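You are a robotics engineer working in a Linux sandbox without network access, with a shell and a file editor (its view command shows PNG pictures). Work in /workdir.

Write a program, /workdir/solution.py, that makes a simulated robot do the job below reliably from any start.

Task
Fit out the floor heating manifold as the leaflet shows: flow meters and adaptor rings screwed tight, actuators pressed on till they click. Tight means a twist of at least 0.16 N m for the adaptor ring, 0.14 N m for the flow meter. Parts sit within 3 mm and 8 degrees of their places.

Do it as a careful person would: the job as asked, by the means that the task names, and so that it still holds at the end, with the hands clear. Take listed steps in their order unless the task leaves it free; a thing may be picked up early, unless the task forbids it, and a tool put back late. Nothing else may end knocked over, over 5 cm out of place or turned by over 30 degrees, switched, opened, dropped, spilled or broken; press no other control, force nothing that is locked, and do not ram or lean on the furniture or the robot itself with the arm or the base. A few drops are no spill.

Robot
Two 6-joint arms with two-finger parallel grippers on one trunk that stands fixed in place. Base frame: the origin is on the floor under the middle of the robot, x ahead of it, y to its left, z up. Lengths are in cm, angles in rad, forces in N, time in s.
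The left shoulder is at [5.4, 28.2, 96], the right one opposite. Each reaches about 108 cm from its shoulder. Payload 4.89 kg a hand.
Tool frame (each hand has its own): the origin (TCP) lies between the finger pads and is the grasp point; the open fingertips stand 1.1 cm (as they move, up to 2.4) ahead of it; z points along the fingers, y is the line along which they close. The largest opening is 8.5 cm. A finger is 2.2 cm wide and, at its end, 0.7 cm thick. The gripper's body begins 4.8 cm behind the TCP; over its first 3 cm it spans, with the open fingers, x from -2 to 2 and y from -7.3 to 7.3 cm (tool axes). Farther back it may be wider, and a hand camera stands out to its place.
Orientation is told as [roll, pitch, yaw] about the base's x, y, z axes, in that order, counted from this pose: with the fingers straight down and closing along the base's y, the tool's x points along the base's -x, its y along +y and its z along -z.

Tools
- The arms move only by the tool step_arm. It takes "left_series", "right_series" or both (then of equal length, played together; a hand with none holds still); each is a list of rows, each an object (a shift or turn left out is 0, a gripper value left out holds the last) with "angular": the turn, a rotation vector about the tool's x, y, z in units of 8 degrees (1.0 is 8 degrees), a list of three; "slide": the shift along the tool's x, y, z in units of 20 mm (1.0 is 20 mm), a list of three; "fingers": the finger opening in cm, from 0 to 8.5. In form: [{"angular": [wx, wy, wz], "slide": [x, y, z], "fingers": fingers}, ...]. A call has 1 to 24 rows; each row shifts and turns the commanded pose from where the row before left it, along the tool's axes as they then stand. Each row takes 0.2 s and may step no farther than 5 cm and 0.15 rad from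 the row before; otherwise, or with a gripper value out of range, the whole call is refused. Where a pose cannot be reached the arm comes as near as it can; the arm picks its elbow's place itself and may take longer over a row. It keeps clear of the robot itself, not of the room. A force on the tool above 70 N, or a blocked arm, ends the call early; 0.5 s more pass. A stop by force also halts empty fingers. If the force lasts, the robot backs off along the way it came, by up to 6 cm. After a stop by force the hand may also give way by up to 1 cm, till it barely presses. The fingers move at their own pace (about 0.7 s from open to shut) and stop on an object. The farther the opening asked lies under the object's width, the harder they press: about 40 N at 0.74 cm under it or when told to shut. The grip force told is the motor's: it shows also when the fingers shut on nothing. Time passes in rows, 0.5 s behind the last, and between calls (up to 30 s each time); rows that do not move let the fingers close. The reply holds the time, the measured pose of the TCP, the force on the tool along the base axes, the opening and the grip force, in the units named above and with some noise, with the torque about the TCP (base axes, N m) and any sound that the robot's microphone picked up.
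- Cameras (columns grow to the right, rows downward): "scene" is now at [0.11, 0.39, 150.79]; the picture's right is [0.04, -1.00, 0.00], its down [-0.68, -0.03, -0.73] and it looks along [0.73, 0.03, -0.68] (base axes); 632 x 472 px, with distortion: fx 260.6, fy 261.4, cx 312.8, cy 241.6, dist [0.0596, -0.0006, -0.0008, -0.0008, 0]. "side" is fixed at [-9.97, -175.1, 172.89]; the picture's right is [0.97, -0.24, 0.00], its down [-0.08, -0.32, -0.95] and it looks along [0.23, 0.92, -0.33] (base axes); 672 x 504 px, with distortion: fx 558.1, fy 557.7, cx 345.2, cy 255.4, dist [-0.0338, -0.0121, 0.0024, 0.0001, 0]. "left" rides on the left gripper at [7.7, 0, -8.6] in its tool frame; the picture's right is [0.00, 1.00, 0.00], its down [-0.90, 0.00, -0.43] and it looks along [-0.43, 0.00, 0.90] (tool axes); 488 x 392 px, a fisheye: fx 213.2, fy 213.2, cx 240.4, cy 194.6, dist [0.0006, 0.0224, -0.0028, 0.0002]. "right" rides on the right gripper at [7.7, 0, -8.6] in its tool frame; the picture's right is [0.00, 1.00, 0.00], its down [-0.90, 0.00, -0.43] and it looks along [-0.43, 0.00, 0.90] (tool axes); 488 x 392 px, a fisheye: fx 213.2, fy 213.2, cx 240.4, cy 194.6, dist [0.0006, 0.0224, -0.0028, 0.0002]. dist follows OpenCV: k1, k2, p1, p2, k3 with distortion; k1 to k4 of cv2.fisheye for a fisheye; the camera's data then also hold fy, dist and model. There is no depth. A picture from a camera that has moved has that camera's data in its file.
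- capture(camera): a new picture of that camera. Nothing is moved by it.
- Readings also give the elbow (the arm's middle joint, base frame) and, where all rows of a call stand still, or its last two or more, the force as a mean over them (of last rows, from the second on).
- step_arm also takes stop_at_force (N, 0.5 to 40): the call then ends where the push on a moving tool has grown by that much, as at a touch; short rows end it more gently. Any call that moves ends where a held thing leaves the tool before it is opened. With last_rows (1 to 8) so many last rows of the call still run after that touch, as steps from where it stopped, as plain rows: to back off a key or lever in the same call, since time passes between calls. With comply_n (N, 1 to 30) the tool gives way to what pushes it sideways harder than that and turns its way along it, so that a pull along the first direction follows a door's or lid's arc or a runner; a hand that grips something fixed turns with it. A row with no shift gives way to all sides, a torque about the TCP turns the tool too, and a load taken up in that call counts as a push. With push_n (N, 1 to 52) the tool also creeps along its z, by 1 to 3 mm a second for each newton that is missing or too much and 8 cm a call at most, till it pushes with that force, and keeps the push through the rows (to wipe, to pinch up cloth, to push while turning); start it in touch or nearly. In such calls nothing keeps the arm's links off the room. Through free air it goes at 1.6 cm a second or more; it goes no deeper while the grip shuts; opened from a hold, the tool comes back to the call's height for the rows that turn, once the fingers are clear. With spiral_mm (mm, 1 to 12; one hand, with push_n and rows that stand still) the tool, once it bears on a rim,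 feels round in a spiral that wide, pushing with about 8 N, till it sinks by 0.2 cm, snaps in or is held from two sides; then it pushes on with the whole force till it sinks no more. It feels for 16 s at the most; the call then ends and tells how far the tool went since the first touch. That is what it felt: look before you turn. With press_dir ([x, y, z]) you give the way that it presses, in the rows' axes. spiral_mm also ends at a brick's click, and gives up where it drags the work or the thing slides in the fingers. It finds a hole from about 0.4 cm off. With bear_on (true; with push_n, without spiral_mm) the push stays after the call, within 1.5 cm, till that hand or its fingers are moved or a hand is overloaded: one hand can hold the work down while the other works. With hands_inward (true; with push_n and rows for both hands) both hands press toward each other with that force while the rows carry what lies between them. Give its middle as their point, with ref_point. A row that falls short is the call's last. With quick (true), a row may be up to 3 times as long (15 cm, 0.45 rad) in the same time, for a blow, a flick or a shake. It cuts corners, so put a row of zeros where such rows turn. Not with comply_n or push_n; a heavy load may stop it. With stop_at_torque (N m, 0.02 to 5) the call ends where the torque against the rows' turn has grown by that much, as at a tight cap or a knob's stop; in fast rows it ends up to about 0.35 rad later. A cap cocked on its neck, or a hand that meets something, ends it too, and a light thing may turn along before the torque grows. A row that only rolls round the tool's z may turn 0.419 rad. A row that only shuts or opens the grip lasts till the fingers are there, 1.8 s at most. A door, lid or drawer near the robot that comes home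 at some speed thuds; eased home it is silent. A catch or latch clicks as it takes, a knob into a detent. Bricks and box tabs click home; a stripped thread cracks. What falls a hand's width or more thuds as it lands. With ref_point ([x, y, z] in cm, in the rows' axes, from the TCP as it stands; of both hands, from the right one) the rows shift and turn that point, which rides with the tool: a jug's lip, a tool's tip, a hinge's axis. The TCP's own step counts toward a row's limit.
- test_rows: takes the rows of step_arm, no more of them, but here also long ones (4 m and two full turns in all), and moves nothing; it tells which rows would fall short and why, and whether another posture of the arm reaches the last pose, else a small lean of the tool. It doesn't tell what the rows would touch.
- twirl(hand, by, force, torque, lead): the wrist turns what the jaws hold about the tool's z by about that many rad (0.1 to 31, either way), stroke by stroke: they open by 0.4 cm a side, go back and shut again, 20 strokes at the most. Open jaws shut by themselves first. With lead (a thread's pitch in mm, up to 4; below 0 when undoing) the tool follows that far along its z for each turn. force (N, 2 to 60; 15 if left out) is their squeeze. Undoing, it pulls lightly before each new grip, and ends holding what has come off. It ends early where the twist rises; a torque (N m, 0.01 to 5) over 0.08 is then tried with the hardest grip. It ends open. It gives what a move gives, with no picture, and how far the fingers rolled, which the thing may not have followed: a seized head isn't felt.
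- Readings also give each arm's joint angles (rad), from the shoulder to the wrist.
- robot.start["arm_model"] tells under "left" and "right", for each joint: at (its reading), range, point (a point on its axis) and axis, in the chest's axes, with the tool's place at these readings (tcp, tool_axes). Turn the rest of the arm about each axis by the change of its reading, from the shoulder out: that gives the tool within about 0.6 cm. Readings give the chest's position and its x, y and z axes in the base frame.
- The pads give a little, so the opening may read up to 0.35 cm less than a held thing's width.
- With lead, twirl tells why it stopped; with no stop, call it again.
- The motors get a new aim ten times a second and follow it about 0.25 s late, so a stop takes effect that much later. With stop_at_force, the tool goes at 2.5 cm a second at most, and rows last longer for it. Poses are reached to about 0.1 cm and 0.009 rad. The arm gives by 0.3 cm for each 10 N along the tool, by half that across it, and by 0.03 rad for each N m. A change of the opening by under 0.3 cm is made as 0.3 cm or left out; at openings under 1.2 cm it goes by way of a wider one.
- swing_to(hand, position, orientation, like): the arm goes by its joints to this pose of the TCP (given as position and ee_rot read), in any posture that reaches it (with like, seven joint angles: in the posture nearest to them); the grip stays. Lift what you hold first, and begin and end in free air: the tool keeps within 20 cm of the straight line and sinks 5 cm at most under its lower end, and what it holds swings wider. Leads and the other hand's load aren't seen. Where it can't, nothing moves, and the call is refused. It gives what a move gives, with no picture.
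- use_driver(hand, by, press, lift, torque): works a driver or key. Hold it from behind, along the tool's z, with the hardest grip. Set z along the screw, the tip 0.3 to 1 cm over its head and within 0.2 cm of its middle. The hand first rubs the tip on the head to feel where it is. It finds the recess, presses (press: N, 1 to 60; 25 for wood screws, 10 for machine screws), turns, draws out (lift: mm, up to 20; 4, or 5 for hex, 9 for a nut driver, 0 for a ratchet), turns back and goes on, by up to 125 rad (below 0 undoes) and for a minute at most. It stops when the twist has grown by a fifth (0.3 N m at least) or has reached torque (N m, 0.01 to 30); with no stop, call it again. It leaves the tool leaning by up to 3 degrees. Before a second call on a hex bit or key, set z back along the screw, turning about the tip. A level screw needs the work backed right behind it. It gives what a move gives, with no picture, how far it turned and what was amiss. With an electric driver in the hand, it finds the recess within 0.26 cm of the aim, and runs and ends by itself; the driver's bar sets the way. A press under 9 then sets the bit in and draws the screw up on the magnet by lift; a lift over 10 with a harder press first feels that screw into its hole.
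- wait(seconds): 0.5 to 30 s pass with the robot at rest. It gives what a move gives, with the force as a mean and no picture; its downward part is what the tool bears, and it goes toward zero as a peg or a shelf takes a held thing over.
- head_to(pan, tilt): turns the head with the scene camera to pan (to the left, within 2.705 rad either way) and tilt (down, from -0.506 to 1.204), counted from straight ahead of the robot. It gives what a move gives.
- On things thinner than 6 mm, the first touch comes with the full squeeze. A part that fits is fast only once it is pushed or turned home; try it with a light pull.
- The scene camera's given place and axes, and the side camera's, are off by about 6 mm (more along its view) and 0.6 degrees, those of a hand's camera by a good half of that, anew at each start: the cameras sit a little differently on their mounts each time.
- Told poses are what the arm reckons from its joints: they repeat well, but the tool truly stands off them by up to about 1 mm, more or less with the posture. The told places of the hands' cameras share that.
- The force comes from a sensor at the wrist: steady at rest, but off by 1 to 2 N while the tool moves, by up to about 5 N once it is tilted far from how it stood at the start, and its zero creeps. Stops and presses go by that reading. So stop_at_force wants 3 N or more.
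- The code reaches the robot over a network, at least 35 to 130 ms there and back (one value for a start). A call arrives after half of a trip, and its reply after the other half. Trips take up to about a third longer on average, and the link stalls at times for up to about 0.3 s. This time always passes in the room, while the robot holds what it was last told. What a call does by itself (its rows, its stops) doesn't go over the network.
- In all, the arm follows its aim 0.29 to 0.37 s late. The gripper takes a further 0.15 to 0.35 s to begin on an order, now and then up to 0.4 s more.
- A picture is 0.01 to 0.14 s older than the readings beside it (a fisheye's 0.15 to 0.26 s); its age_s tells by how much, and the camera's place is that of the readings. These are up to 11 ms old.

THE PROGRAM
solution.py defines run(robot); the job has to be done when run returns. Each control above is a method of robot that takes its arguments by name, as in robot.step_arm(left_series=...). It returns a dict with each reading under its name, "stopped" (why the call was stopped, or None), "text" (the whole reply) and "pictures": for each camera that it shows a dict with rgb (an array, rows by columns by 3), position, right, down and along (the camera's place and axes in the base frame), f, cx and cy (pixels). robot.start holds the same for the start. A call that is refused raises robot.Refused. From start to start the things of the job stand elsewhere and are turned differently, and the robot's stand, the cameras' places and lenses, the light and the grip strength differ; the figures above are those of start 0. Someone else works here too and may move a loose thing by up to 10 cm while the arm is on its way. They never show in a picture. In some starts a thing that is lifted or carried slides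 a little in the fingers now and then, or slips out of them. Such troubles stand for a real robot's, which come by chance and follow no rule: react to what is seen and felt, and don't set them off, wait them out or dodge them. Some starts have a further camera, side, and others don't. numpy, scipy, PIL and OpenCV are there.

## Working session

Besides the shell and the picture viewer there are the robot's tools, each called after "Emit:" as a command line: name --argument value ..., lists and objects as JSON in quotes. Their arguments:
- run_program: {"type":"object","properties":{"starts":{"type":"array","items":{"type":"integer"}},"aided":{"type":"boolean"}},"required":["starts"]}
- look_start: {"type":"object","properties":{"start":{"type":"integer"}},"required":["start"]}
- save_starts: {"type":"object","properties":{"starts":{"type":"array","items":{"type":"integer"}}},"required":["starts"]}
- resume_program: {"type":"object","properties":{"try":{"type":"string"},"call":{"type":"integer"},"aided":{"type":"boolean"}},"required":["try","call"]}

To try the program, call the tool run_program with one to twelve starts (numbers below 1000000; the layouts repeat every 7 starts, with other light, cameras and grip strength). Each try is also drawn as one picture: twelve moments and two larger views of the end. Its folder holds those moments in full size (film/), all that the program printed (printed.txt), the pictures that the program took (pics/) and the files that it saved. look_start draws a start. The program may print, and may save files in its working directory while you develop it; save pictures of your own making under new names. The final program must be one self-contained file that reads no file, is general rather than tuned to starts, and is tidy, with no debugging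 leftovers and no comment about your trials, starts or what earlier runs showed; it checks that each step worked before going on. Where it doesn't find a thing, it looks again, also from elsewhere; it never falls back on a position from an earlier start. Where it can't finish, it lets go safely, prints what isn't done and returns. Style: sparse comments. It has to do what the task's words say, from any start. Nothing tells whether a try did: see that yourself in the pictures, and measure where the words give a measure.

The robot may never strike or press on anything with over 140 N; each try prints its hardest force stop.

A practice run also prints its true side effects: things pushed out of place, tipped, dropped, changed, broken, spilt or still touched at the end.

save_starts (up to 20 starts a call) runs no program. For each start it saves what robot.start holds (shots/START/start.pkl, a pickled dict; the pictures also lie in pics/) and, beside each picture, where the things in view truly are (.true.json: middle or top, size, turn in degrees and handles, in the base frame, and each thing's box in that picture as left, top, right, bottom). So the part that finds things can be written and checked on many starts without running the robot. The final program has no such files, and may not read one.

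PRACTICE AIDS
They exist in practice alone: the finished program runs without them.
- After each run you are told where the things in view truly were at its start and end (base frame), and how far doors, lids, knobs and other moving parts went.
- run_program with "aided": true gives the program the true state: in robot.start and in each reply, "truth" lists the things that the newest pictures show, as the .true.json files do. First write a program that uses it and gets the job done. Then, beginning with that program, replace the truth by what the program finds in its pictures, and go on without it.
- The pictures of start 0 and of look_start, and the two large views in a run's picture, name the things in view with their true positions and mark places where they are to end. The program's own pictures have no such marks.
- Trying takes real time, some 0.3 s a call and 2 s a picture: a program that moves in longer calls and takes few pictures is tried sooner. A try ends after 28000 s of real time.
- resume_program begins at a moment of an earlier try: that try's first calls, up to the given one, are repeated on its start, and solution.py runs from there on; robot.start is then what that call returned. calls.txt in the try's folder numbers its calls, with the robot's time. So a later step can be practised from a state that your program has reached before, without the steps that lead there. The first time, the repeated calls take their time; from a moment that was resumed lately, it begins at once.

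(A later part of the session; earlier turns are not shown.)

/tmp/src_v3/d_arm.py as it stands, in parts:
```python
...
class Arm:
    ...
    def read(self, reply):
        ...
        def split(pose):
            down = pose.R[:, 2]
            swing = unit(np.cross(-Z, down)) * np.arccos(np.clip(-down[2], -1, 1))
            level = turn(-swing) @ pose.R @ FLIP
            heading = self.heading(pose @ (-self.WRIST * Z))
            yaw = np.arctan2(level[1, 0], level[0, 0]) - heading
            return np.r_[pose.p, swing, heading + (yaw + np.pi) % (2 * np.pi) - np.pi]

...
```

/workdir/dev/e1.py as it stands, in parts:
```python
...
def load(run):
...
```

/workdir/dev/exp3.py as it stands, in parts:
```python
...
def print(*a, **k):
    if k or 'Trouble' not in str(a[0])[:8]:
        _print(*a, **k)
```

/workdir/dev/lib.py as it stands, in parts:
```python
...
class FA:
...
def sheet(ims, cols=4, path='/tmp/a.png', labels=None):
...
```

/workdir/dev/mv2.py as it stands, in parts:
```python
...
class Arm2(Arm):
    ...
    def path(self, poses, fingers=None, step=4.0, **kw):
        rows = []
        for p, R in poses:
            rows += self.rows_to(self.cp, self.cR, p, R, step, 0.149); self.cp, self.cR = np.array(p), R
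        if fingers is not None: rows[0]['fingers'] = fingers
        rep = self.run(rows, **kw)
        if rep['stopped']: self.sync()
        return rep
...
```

```bash
cd /workdir; ls runs/022_start105; ls runs/022_start105/pics | grep png | tr '\n' ' ' | cut -c1-900; echo; head -c 700 runs/022_start105/calls.txt; echo; cat runs/022_*/printed.txt; ls runs/022_start105/film; cat runs/022_start105/pics/$(ls runs/022_start105/pics | grep json | tail -1) | head -c 700
```

```text
calls.txt
film
film.png
pics
printed.txt
solution.py
000_left.png 000_right.png 000_scene.png 000_side.png 002_right.png 003_left.png 005_right.png 007_left.png 009_right.png 010_left.png 012_right.png 013_left.png 016_right.png 017_left.png 022_left.png 024_left.png 027_left.png 030_left.png 032_left.png 035_left.png 039_right.png 042_right.png 044_right.png 047_right.png 049_right.png 052_right.png 055_right.png 063_right.png 069_right.png 136_right.png 139_right.png 145_right.png 152_left.png 222_left.png 225_right.png 232_right.png 238_left.png 305_left.png 309_right.png 315_right.png 320_right.png 323_right.png 329_right.png 334_right.png 337_right.png 344_right.png 349_right.png 352_right.png 359_right.png 363_right.png 365_right.png 371_right.png 375_right.png 377_right.png 384_right.png 388_right.png 391_left.png 397_left.png 402_left.png 404_left.png 410_left.png 415_left.png 484_left.png 487_left.png 493_left.png 498_left.png 556

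1 2.5 s step_arm
2 2.6 s capture
3 3.0 s capture
4 5.0 s step_arm
5 5.1 s capture
6 5.2 s capture
7 7.6 s step_arm
8 7.7 s capture
9 7.9 s capture
10 9.8 s step_arm
11 9.9 s capture
12 10.1 s capture
13 13.5 s step_arm
14 13.6 s capture
15 13.8 s capture
16 17.1 s step_arm
17 24.0 s step_arm
18 24.1 s capture
19 26.5 s step_arm
20 26.7 s capture
21 30.1 s step_arm
22 30.2 s capture
23 35.9 s step_arm
24 36.0 s capture
25 38.8 s step_arm
26 38.9 s capture
27 42.1 s step_arm
28 42.2 s capture
29 47.9 s step_arm
30 51.4 s step_arm
31 51.5 s capture
32 53.9 s step_arm
33 54.0 s capture
34 57.5 s step_arm
35 57.5 s capture
36 63.2 s step_arm
37 63.3 s capture
38 66.1 s step_arm
39 66.3 s capture

Trouble: the locking collar slipped out of the fingers.
Trouble: the actuator is no longer where it was.
Trouble: the fingers missed the locking collar.
Trouble: the actuator slipped out of the fingers.
Trouble: the fingers missed the valve insert.
00_0s.png
01_36s.png
02_103s.png
03_152s.png
04_227s.png
05_356s.png
06_493s.png
07_758s.png
08_888s.png
09_1040s.png
10_1283s.png
11_1473s.png
{"position": [75.19, 2.81, 99.5], "right": [-0.8662, 0.4997, 0.0026], "down": [0.4245, 0.7331, 0.5314], "along": [0.2636, 0.4614, -0.8471], "f": 213.2, "cx": 240.4, "cy": 194.6, "fy": 213.2, "dist": [0.0006, 0.0224, -0.0028, 0.0002], "model": "fisheye", "age_s": 0.199}
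```

```bash
cd /workdir; cat > /tmp/chk.py <<'EOF'
import glob,os,sys,numpy as np,cv2
from PIL import Image
exec(open('/workdir/dev/lib.py').read().split("class FA")[0])
exec("def sheet"+open('/workdir/dev/lib.py').read().split("def sheet")[1].split("def over")[0])
A=[];B=[];lab=[]
for d in sorted(glob.glob('/workdir/runs/%s_*'%sys.argv[1])):
    f=sorted([p for p in glob.glob(d+'/pics/*.png') if not os.path.basename(p).startswith('000')],key=lambda p:int(os.path.basename(p).split('_')[0]))
    n=[int(os.path.basename(p).split('_')[0]) for p in f]
    gaps=[i for i in range(len(n)-1) if n[i+1]-n[i]>35]
    print(d[-3:],len(gaps),[n[i+1]-n[i] for i in gaps])
    A.append(np.array(Image.open(f[gaps[3]-3]).convert('RGB'))); B.append(np.array(Image.open(f[-1]).convert('RGB'))); lab.append(d[-3:])
sheet([a[:330] for a in A],4,'/tmp/a.png',lab); sheet([b[:330] for b in B],4,'/tmp/b.png',lab)
EOF
python /tmp/chk.py 022
```

```text
101 6 [70, 78, 75, 54, 57, 59]
102 6 [63, 65, 92, 56, 56, 63]
103 6 [63, 61, 57, 61, 58, 55]
104 6 [70, 80, 70, 55, 59, 60]
105 6 [67, 70, 67, 69, 58, 56]
106 6 [69, 65, 59, 57, 58, 55]
107 6 [70, 71, 65, 60, 56, 56]
108 6 [68, 70, 71, 54, 59, 60]
109 6 [65, 61, 84, 56, 62, 62]
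110 6 [64, 61, 56, 63, 55, 55]
111 6 [71, 62, 66, 55, 56, 59]
112 6 [68, 74, 68, 70, 57, 64]
```

View /tmp/a.png

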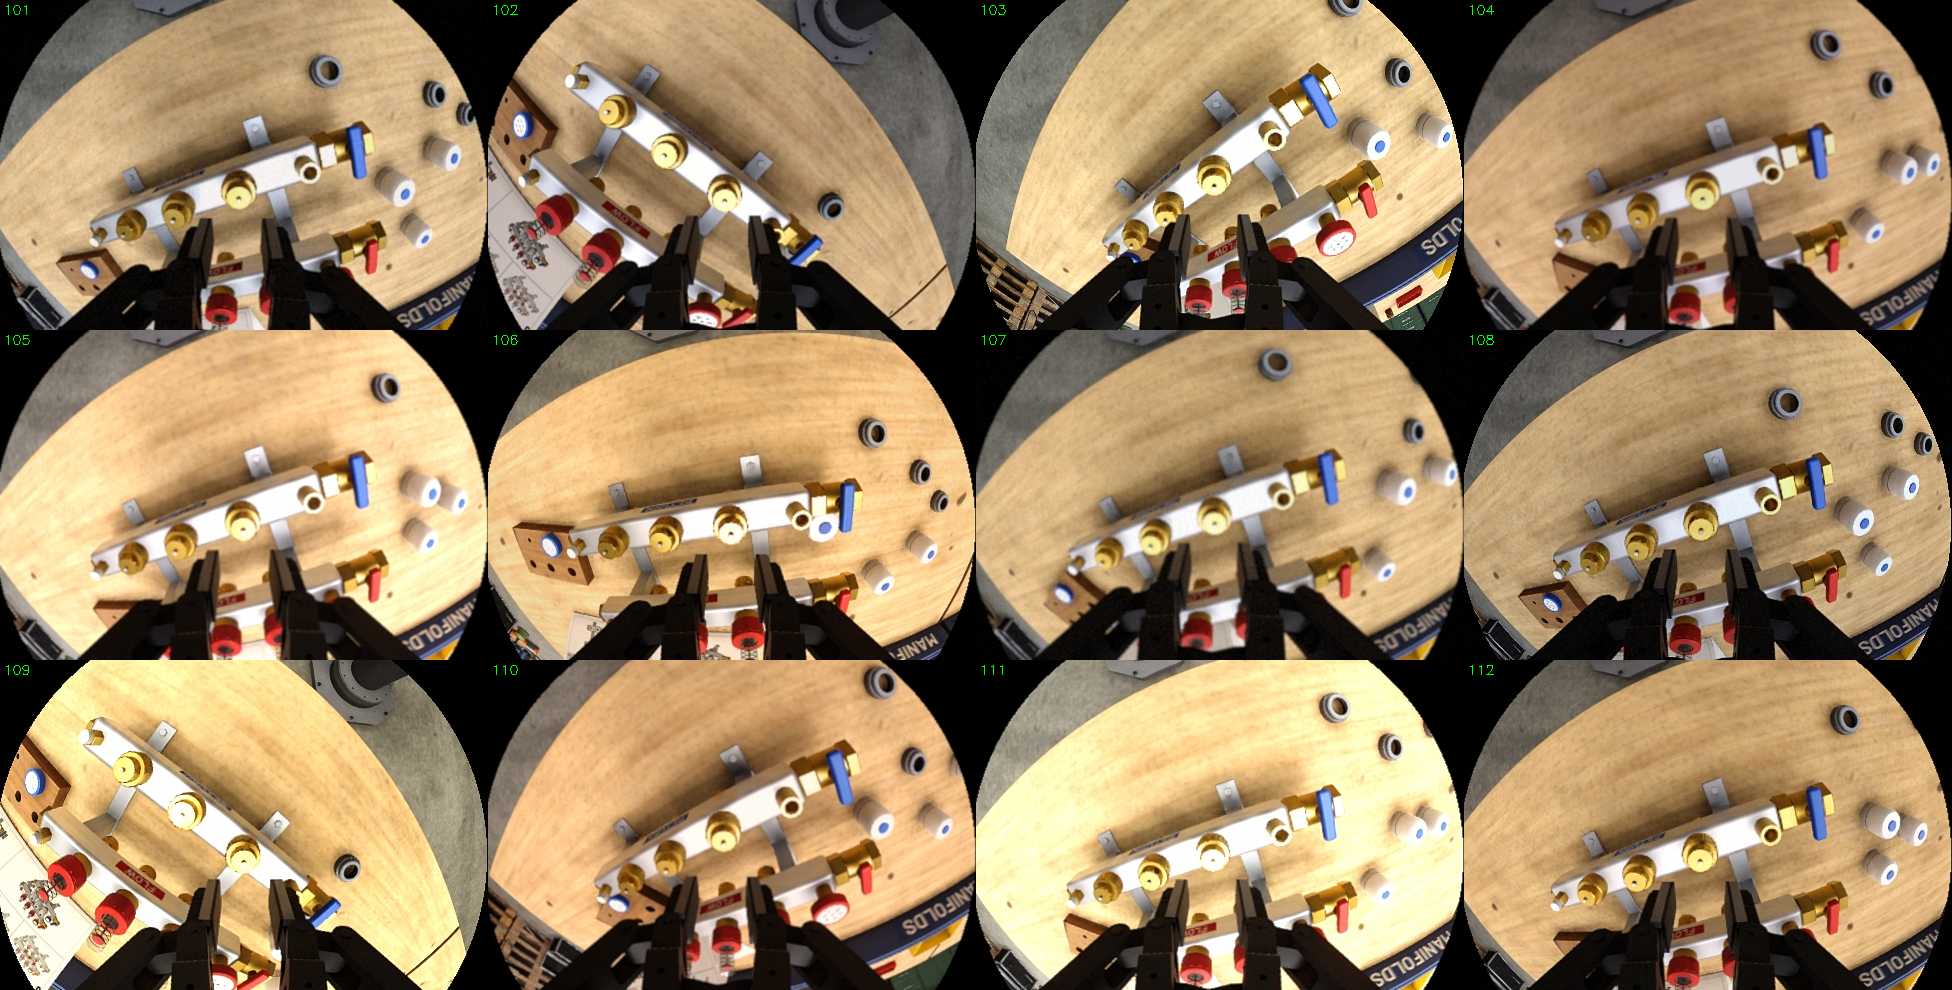

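View /tmp/b.png

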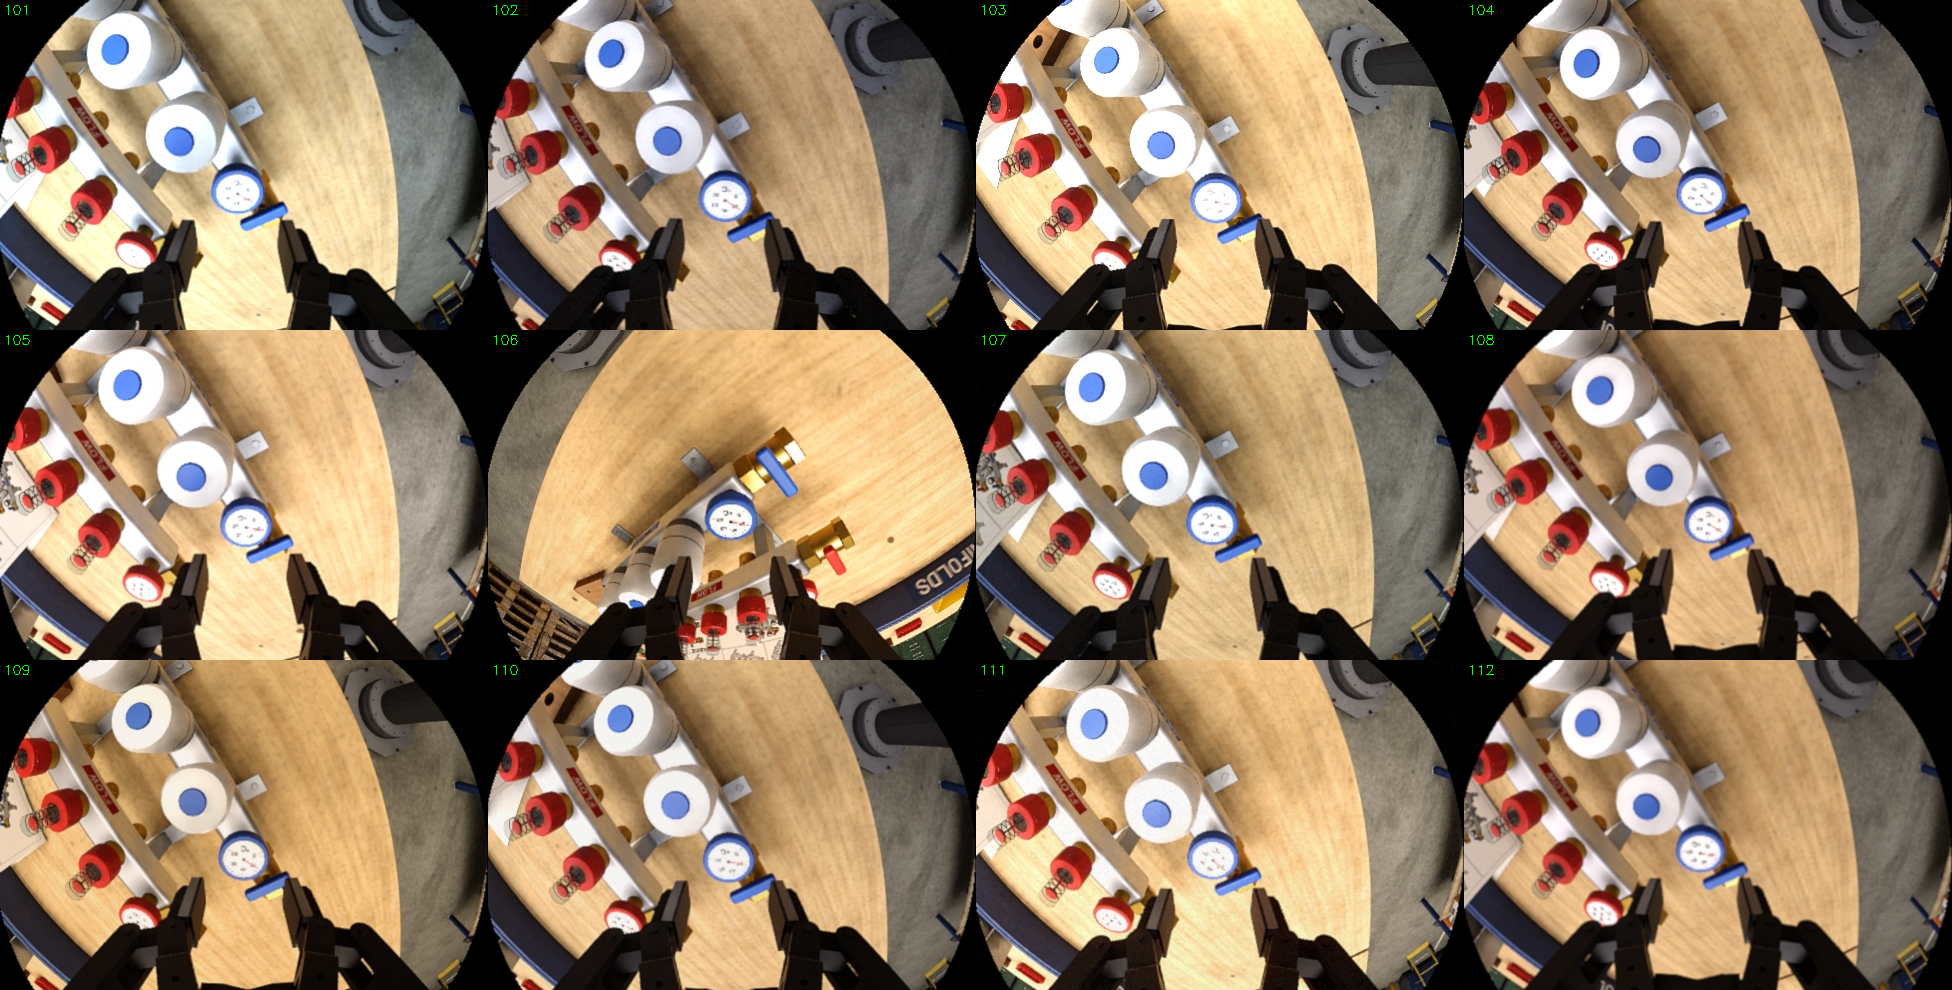

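```bash
cd /workdir; python - <<'EOF'
exec(open('/workdir/dev/lib.py').read())
import pickle
best=[]
for run in ('021_start41','021_start46'):
    L=pickle.load(open('/workdir/runs/%s/log.pkl'%run,'rb'))
    for i,c in enumerate(L):
        p=np.array(c['position']); a=np.array(c['along'])
        if p[0]>88 and a[0]>0.45 and p[1]<-15: best.append((run,i,p.round(0),a.round(2),c['rgb']))
print(len(best))
best.sort(key=lambda b:-(b[2][0]+10*b[3][0]))
for b in best[:6]: print(b[:4])
sheet([cv2.resize(b[4],None,fx=1.4,fy=1.4,interpolation=cv2.INTER_CUBIC) for b in best[:6]],3)
EOF
ls pics | head -30
```

```text
55
('021_start41', 434, array([ 97., -38.,  88.]), array([ 0.83, -0.26, -0.5 ]))
('021_start41', 321, array([ 96., -32.,  86.]), array([ 0.9 , -0.26, -0.36]))
('021_start41', 314, array([ 98., -33.,  83.]), array([ 0.62,  0.76, -0.22]))
('021_start41', 355, array([ 98., -33.,  84.]), array([ 0.62,  0.75, -0.23]))
('021_start41', 414, array([ 98., -33.,  84.]), array([ 0.62,  0.75, -0.23]))
('021_start41', 390, array([ 96., -45.,  83.]), array([ 0.71,  0.67, -0.22]))
```

View /tmp/a.png

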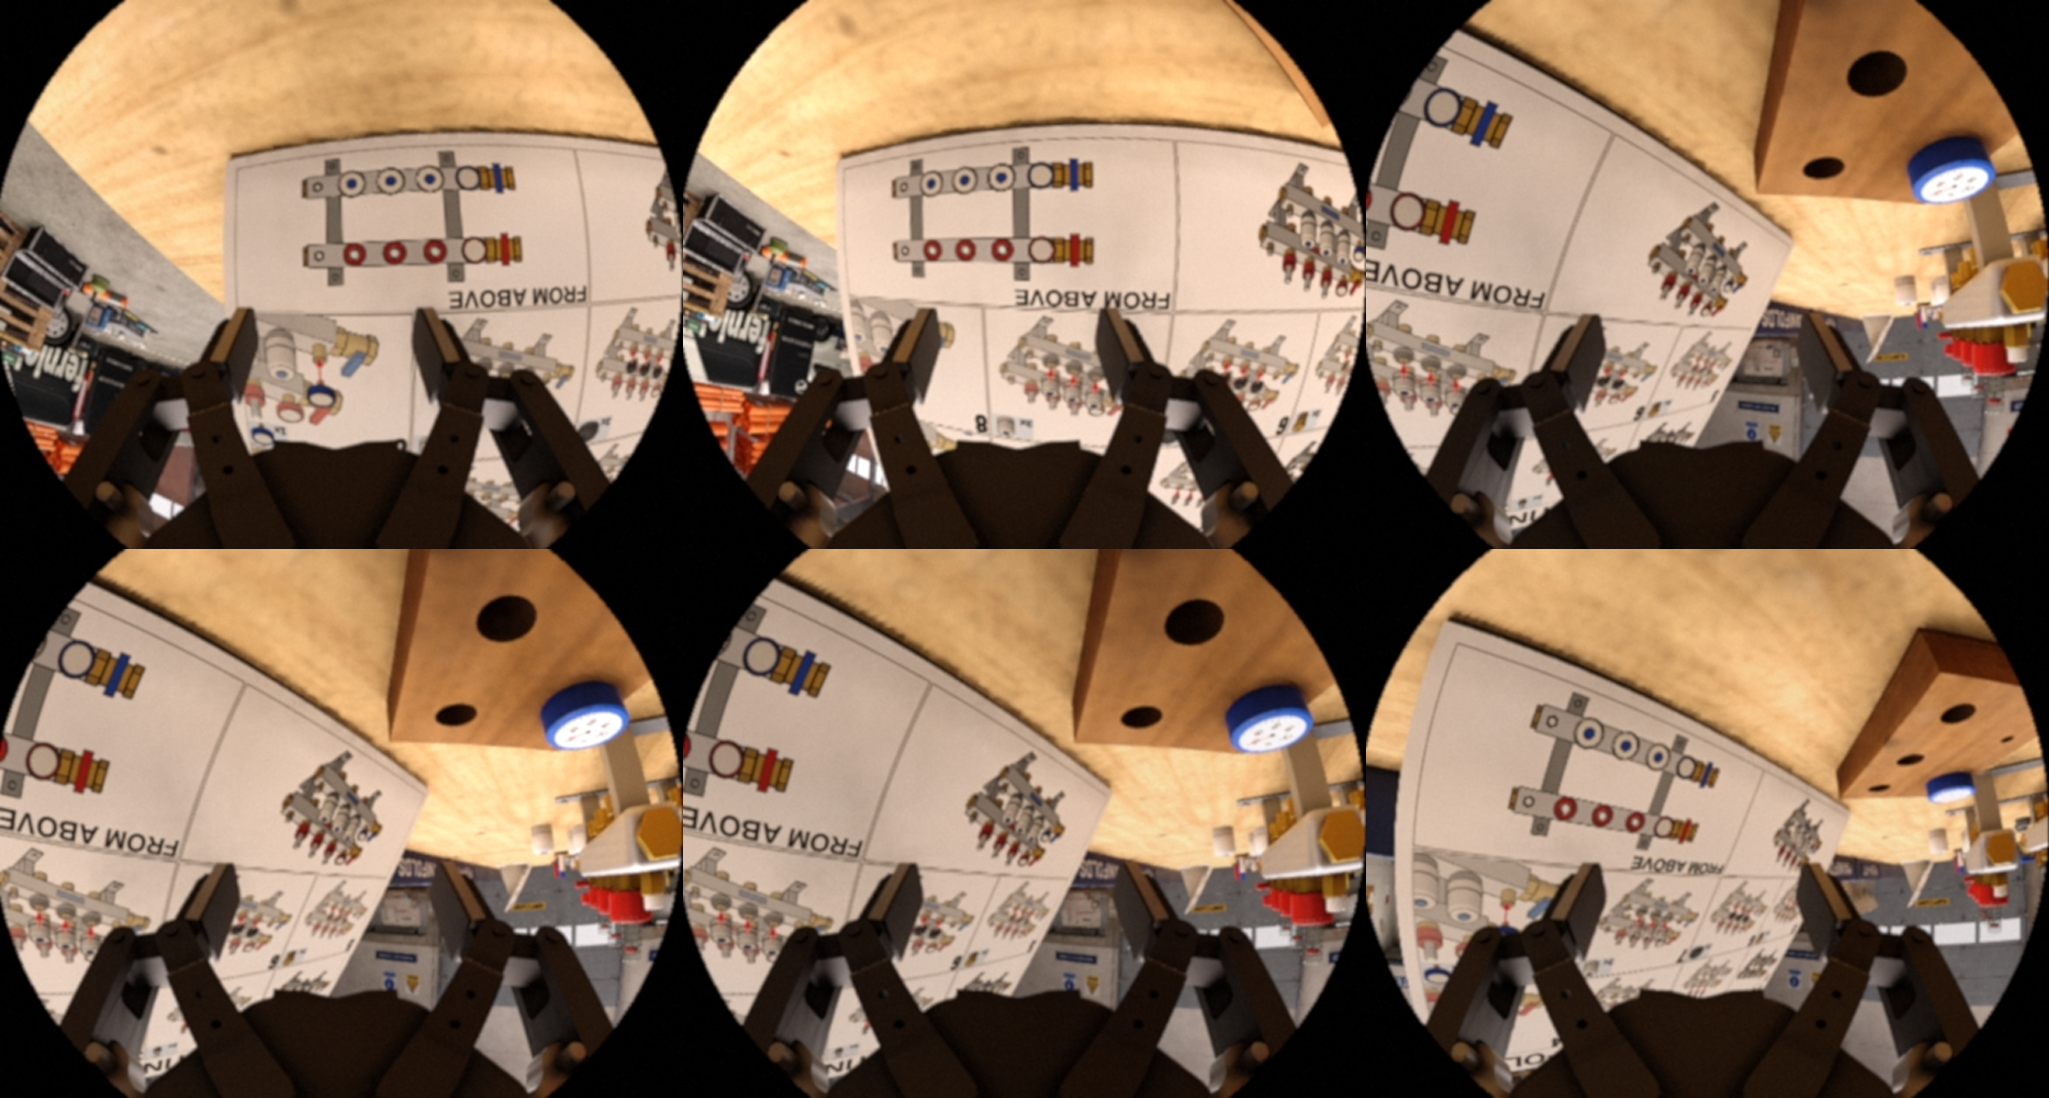

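```bash
cd /workdir; cmp solution.py /tmp/final_v3.py && echo same; python3 -m py_compile solution.py && echo compiles; wc -l solution.py; echo "--- file access / aids:"; grep -nE "open\(|pickle|\.load\(|imread|imwrite|\.save\(|truth|savez" solution.py; echo "--- imports:"; grep -nE "^(import|from) " solution.py; echo "--- comments:"; grep -nE "#" solution.py; echo "--- prints:"; grep -n "print(" solution.py; ls -t /workdir | head -20
```

```text
same
compiles
1480 solution.py
--- file access / aids:
--- imports:
5:import re
6:from collections import Counter, namedtuple
7:from contextlib import suppress
8:from functools import lru_cache
9:from itertools import product
10:from operator import itemgetter
12:import cv2
13:import numpy as np
14:from scipy.ndimage import distance_transform_edt, maximum_filter
15:from scipy.optimize import least_squares
16:from scipy.spatial.transform import Rotation
--- comments:
28:# ---------------------------------------------------------------- geometry
128:# ---------------------------------------------------------------- the things
210:# The manifold's frame lies on the bench under the middle return port; the flow bar is behind it.
245:# width, low: the pads' span and their lowest place on the part; stand: the height of its foot over
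246:# the bench as laid out; tones: its colours at the height band; usual: the likeness to expect;
247:# rests: the tilts of its axis at which it can lie on a flat top, the handiest first.
261:# The height of a part's foot over its socket's top: just clear, resting in it, and home.
271:# The tray's frame lies on the bench between the two thermometers.
311:# ---------------------------------------------------------------- seeing
571:# ---------------------------------------------------------------- the arms
732:# ---------------------------------------------------------------- choosing grips
734:# A grip's pose is the tool's in the part's frame. A way is the tool's poses from the grip out to
735:# where it can rise freely.
880:# ---------------------------------------------------------------- finding the way about the bench
923:    # -------- moving
961:    # -------- looking
1013:    # -------- finding things
1210:# ---------------------------------------------------------------- the job
1235:    # -------- carrying
1347:    # -------- fastening
1421:    # -------- the whole
--- prints:
1457:                print(f'Trouble: {trouble}.')
1472:            print('Not fitted: ' + ', '.join(step.kind.name for step in to_do) + '.')
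__pycache__
runs
solution.py
dev
src
shots
pics
start0
```

```bash
cd /workdir; ls runs | tail -16; for d in $(ls -d runs/022* 2>/dev/null); do for p in $(find $d -name printed.txt | sort); do echo "== $p"; cat $p | head -20; done; done
```

```text
021_start41
021_start43
021_start45
021_start46
022_start101
022_start102
022_start103
022_start104
022_start105
022_start106
022_start107
022_start108
022_start109
022_start110
022_start111
022_start112
== runs/022_start101/printed.txt
Trouble: the locking collar slipped out of the fingers.
Trouble: the actuator is no longer where it was.
== runs/022_start102/printed.txt
== runs/022_start103/printed.txt
Trouble: the fingers missed the locking collar.
== runs/022_start104/printed.txt
== runs/022_start105/printed.txt
== runs/022_start106/printed.txt
== runs/022_start107/printed.txt
Trouble: the actuator slipped out of the fingers.
== runs/022_start108/printed.txt
== runs/022_start109/printed.txt
== runs/022_start110/printed.txt
== runs/022_start111/printed.txt
== runs/022_start112/printed.txt
Trouble: the fingers missed the valve insert.
```

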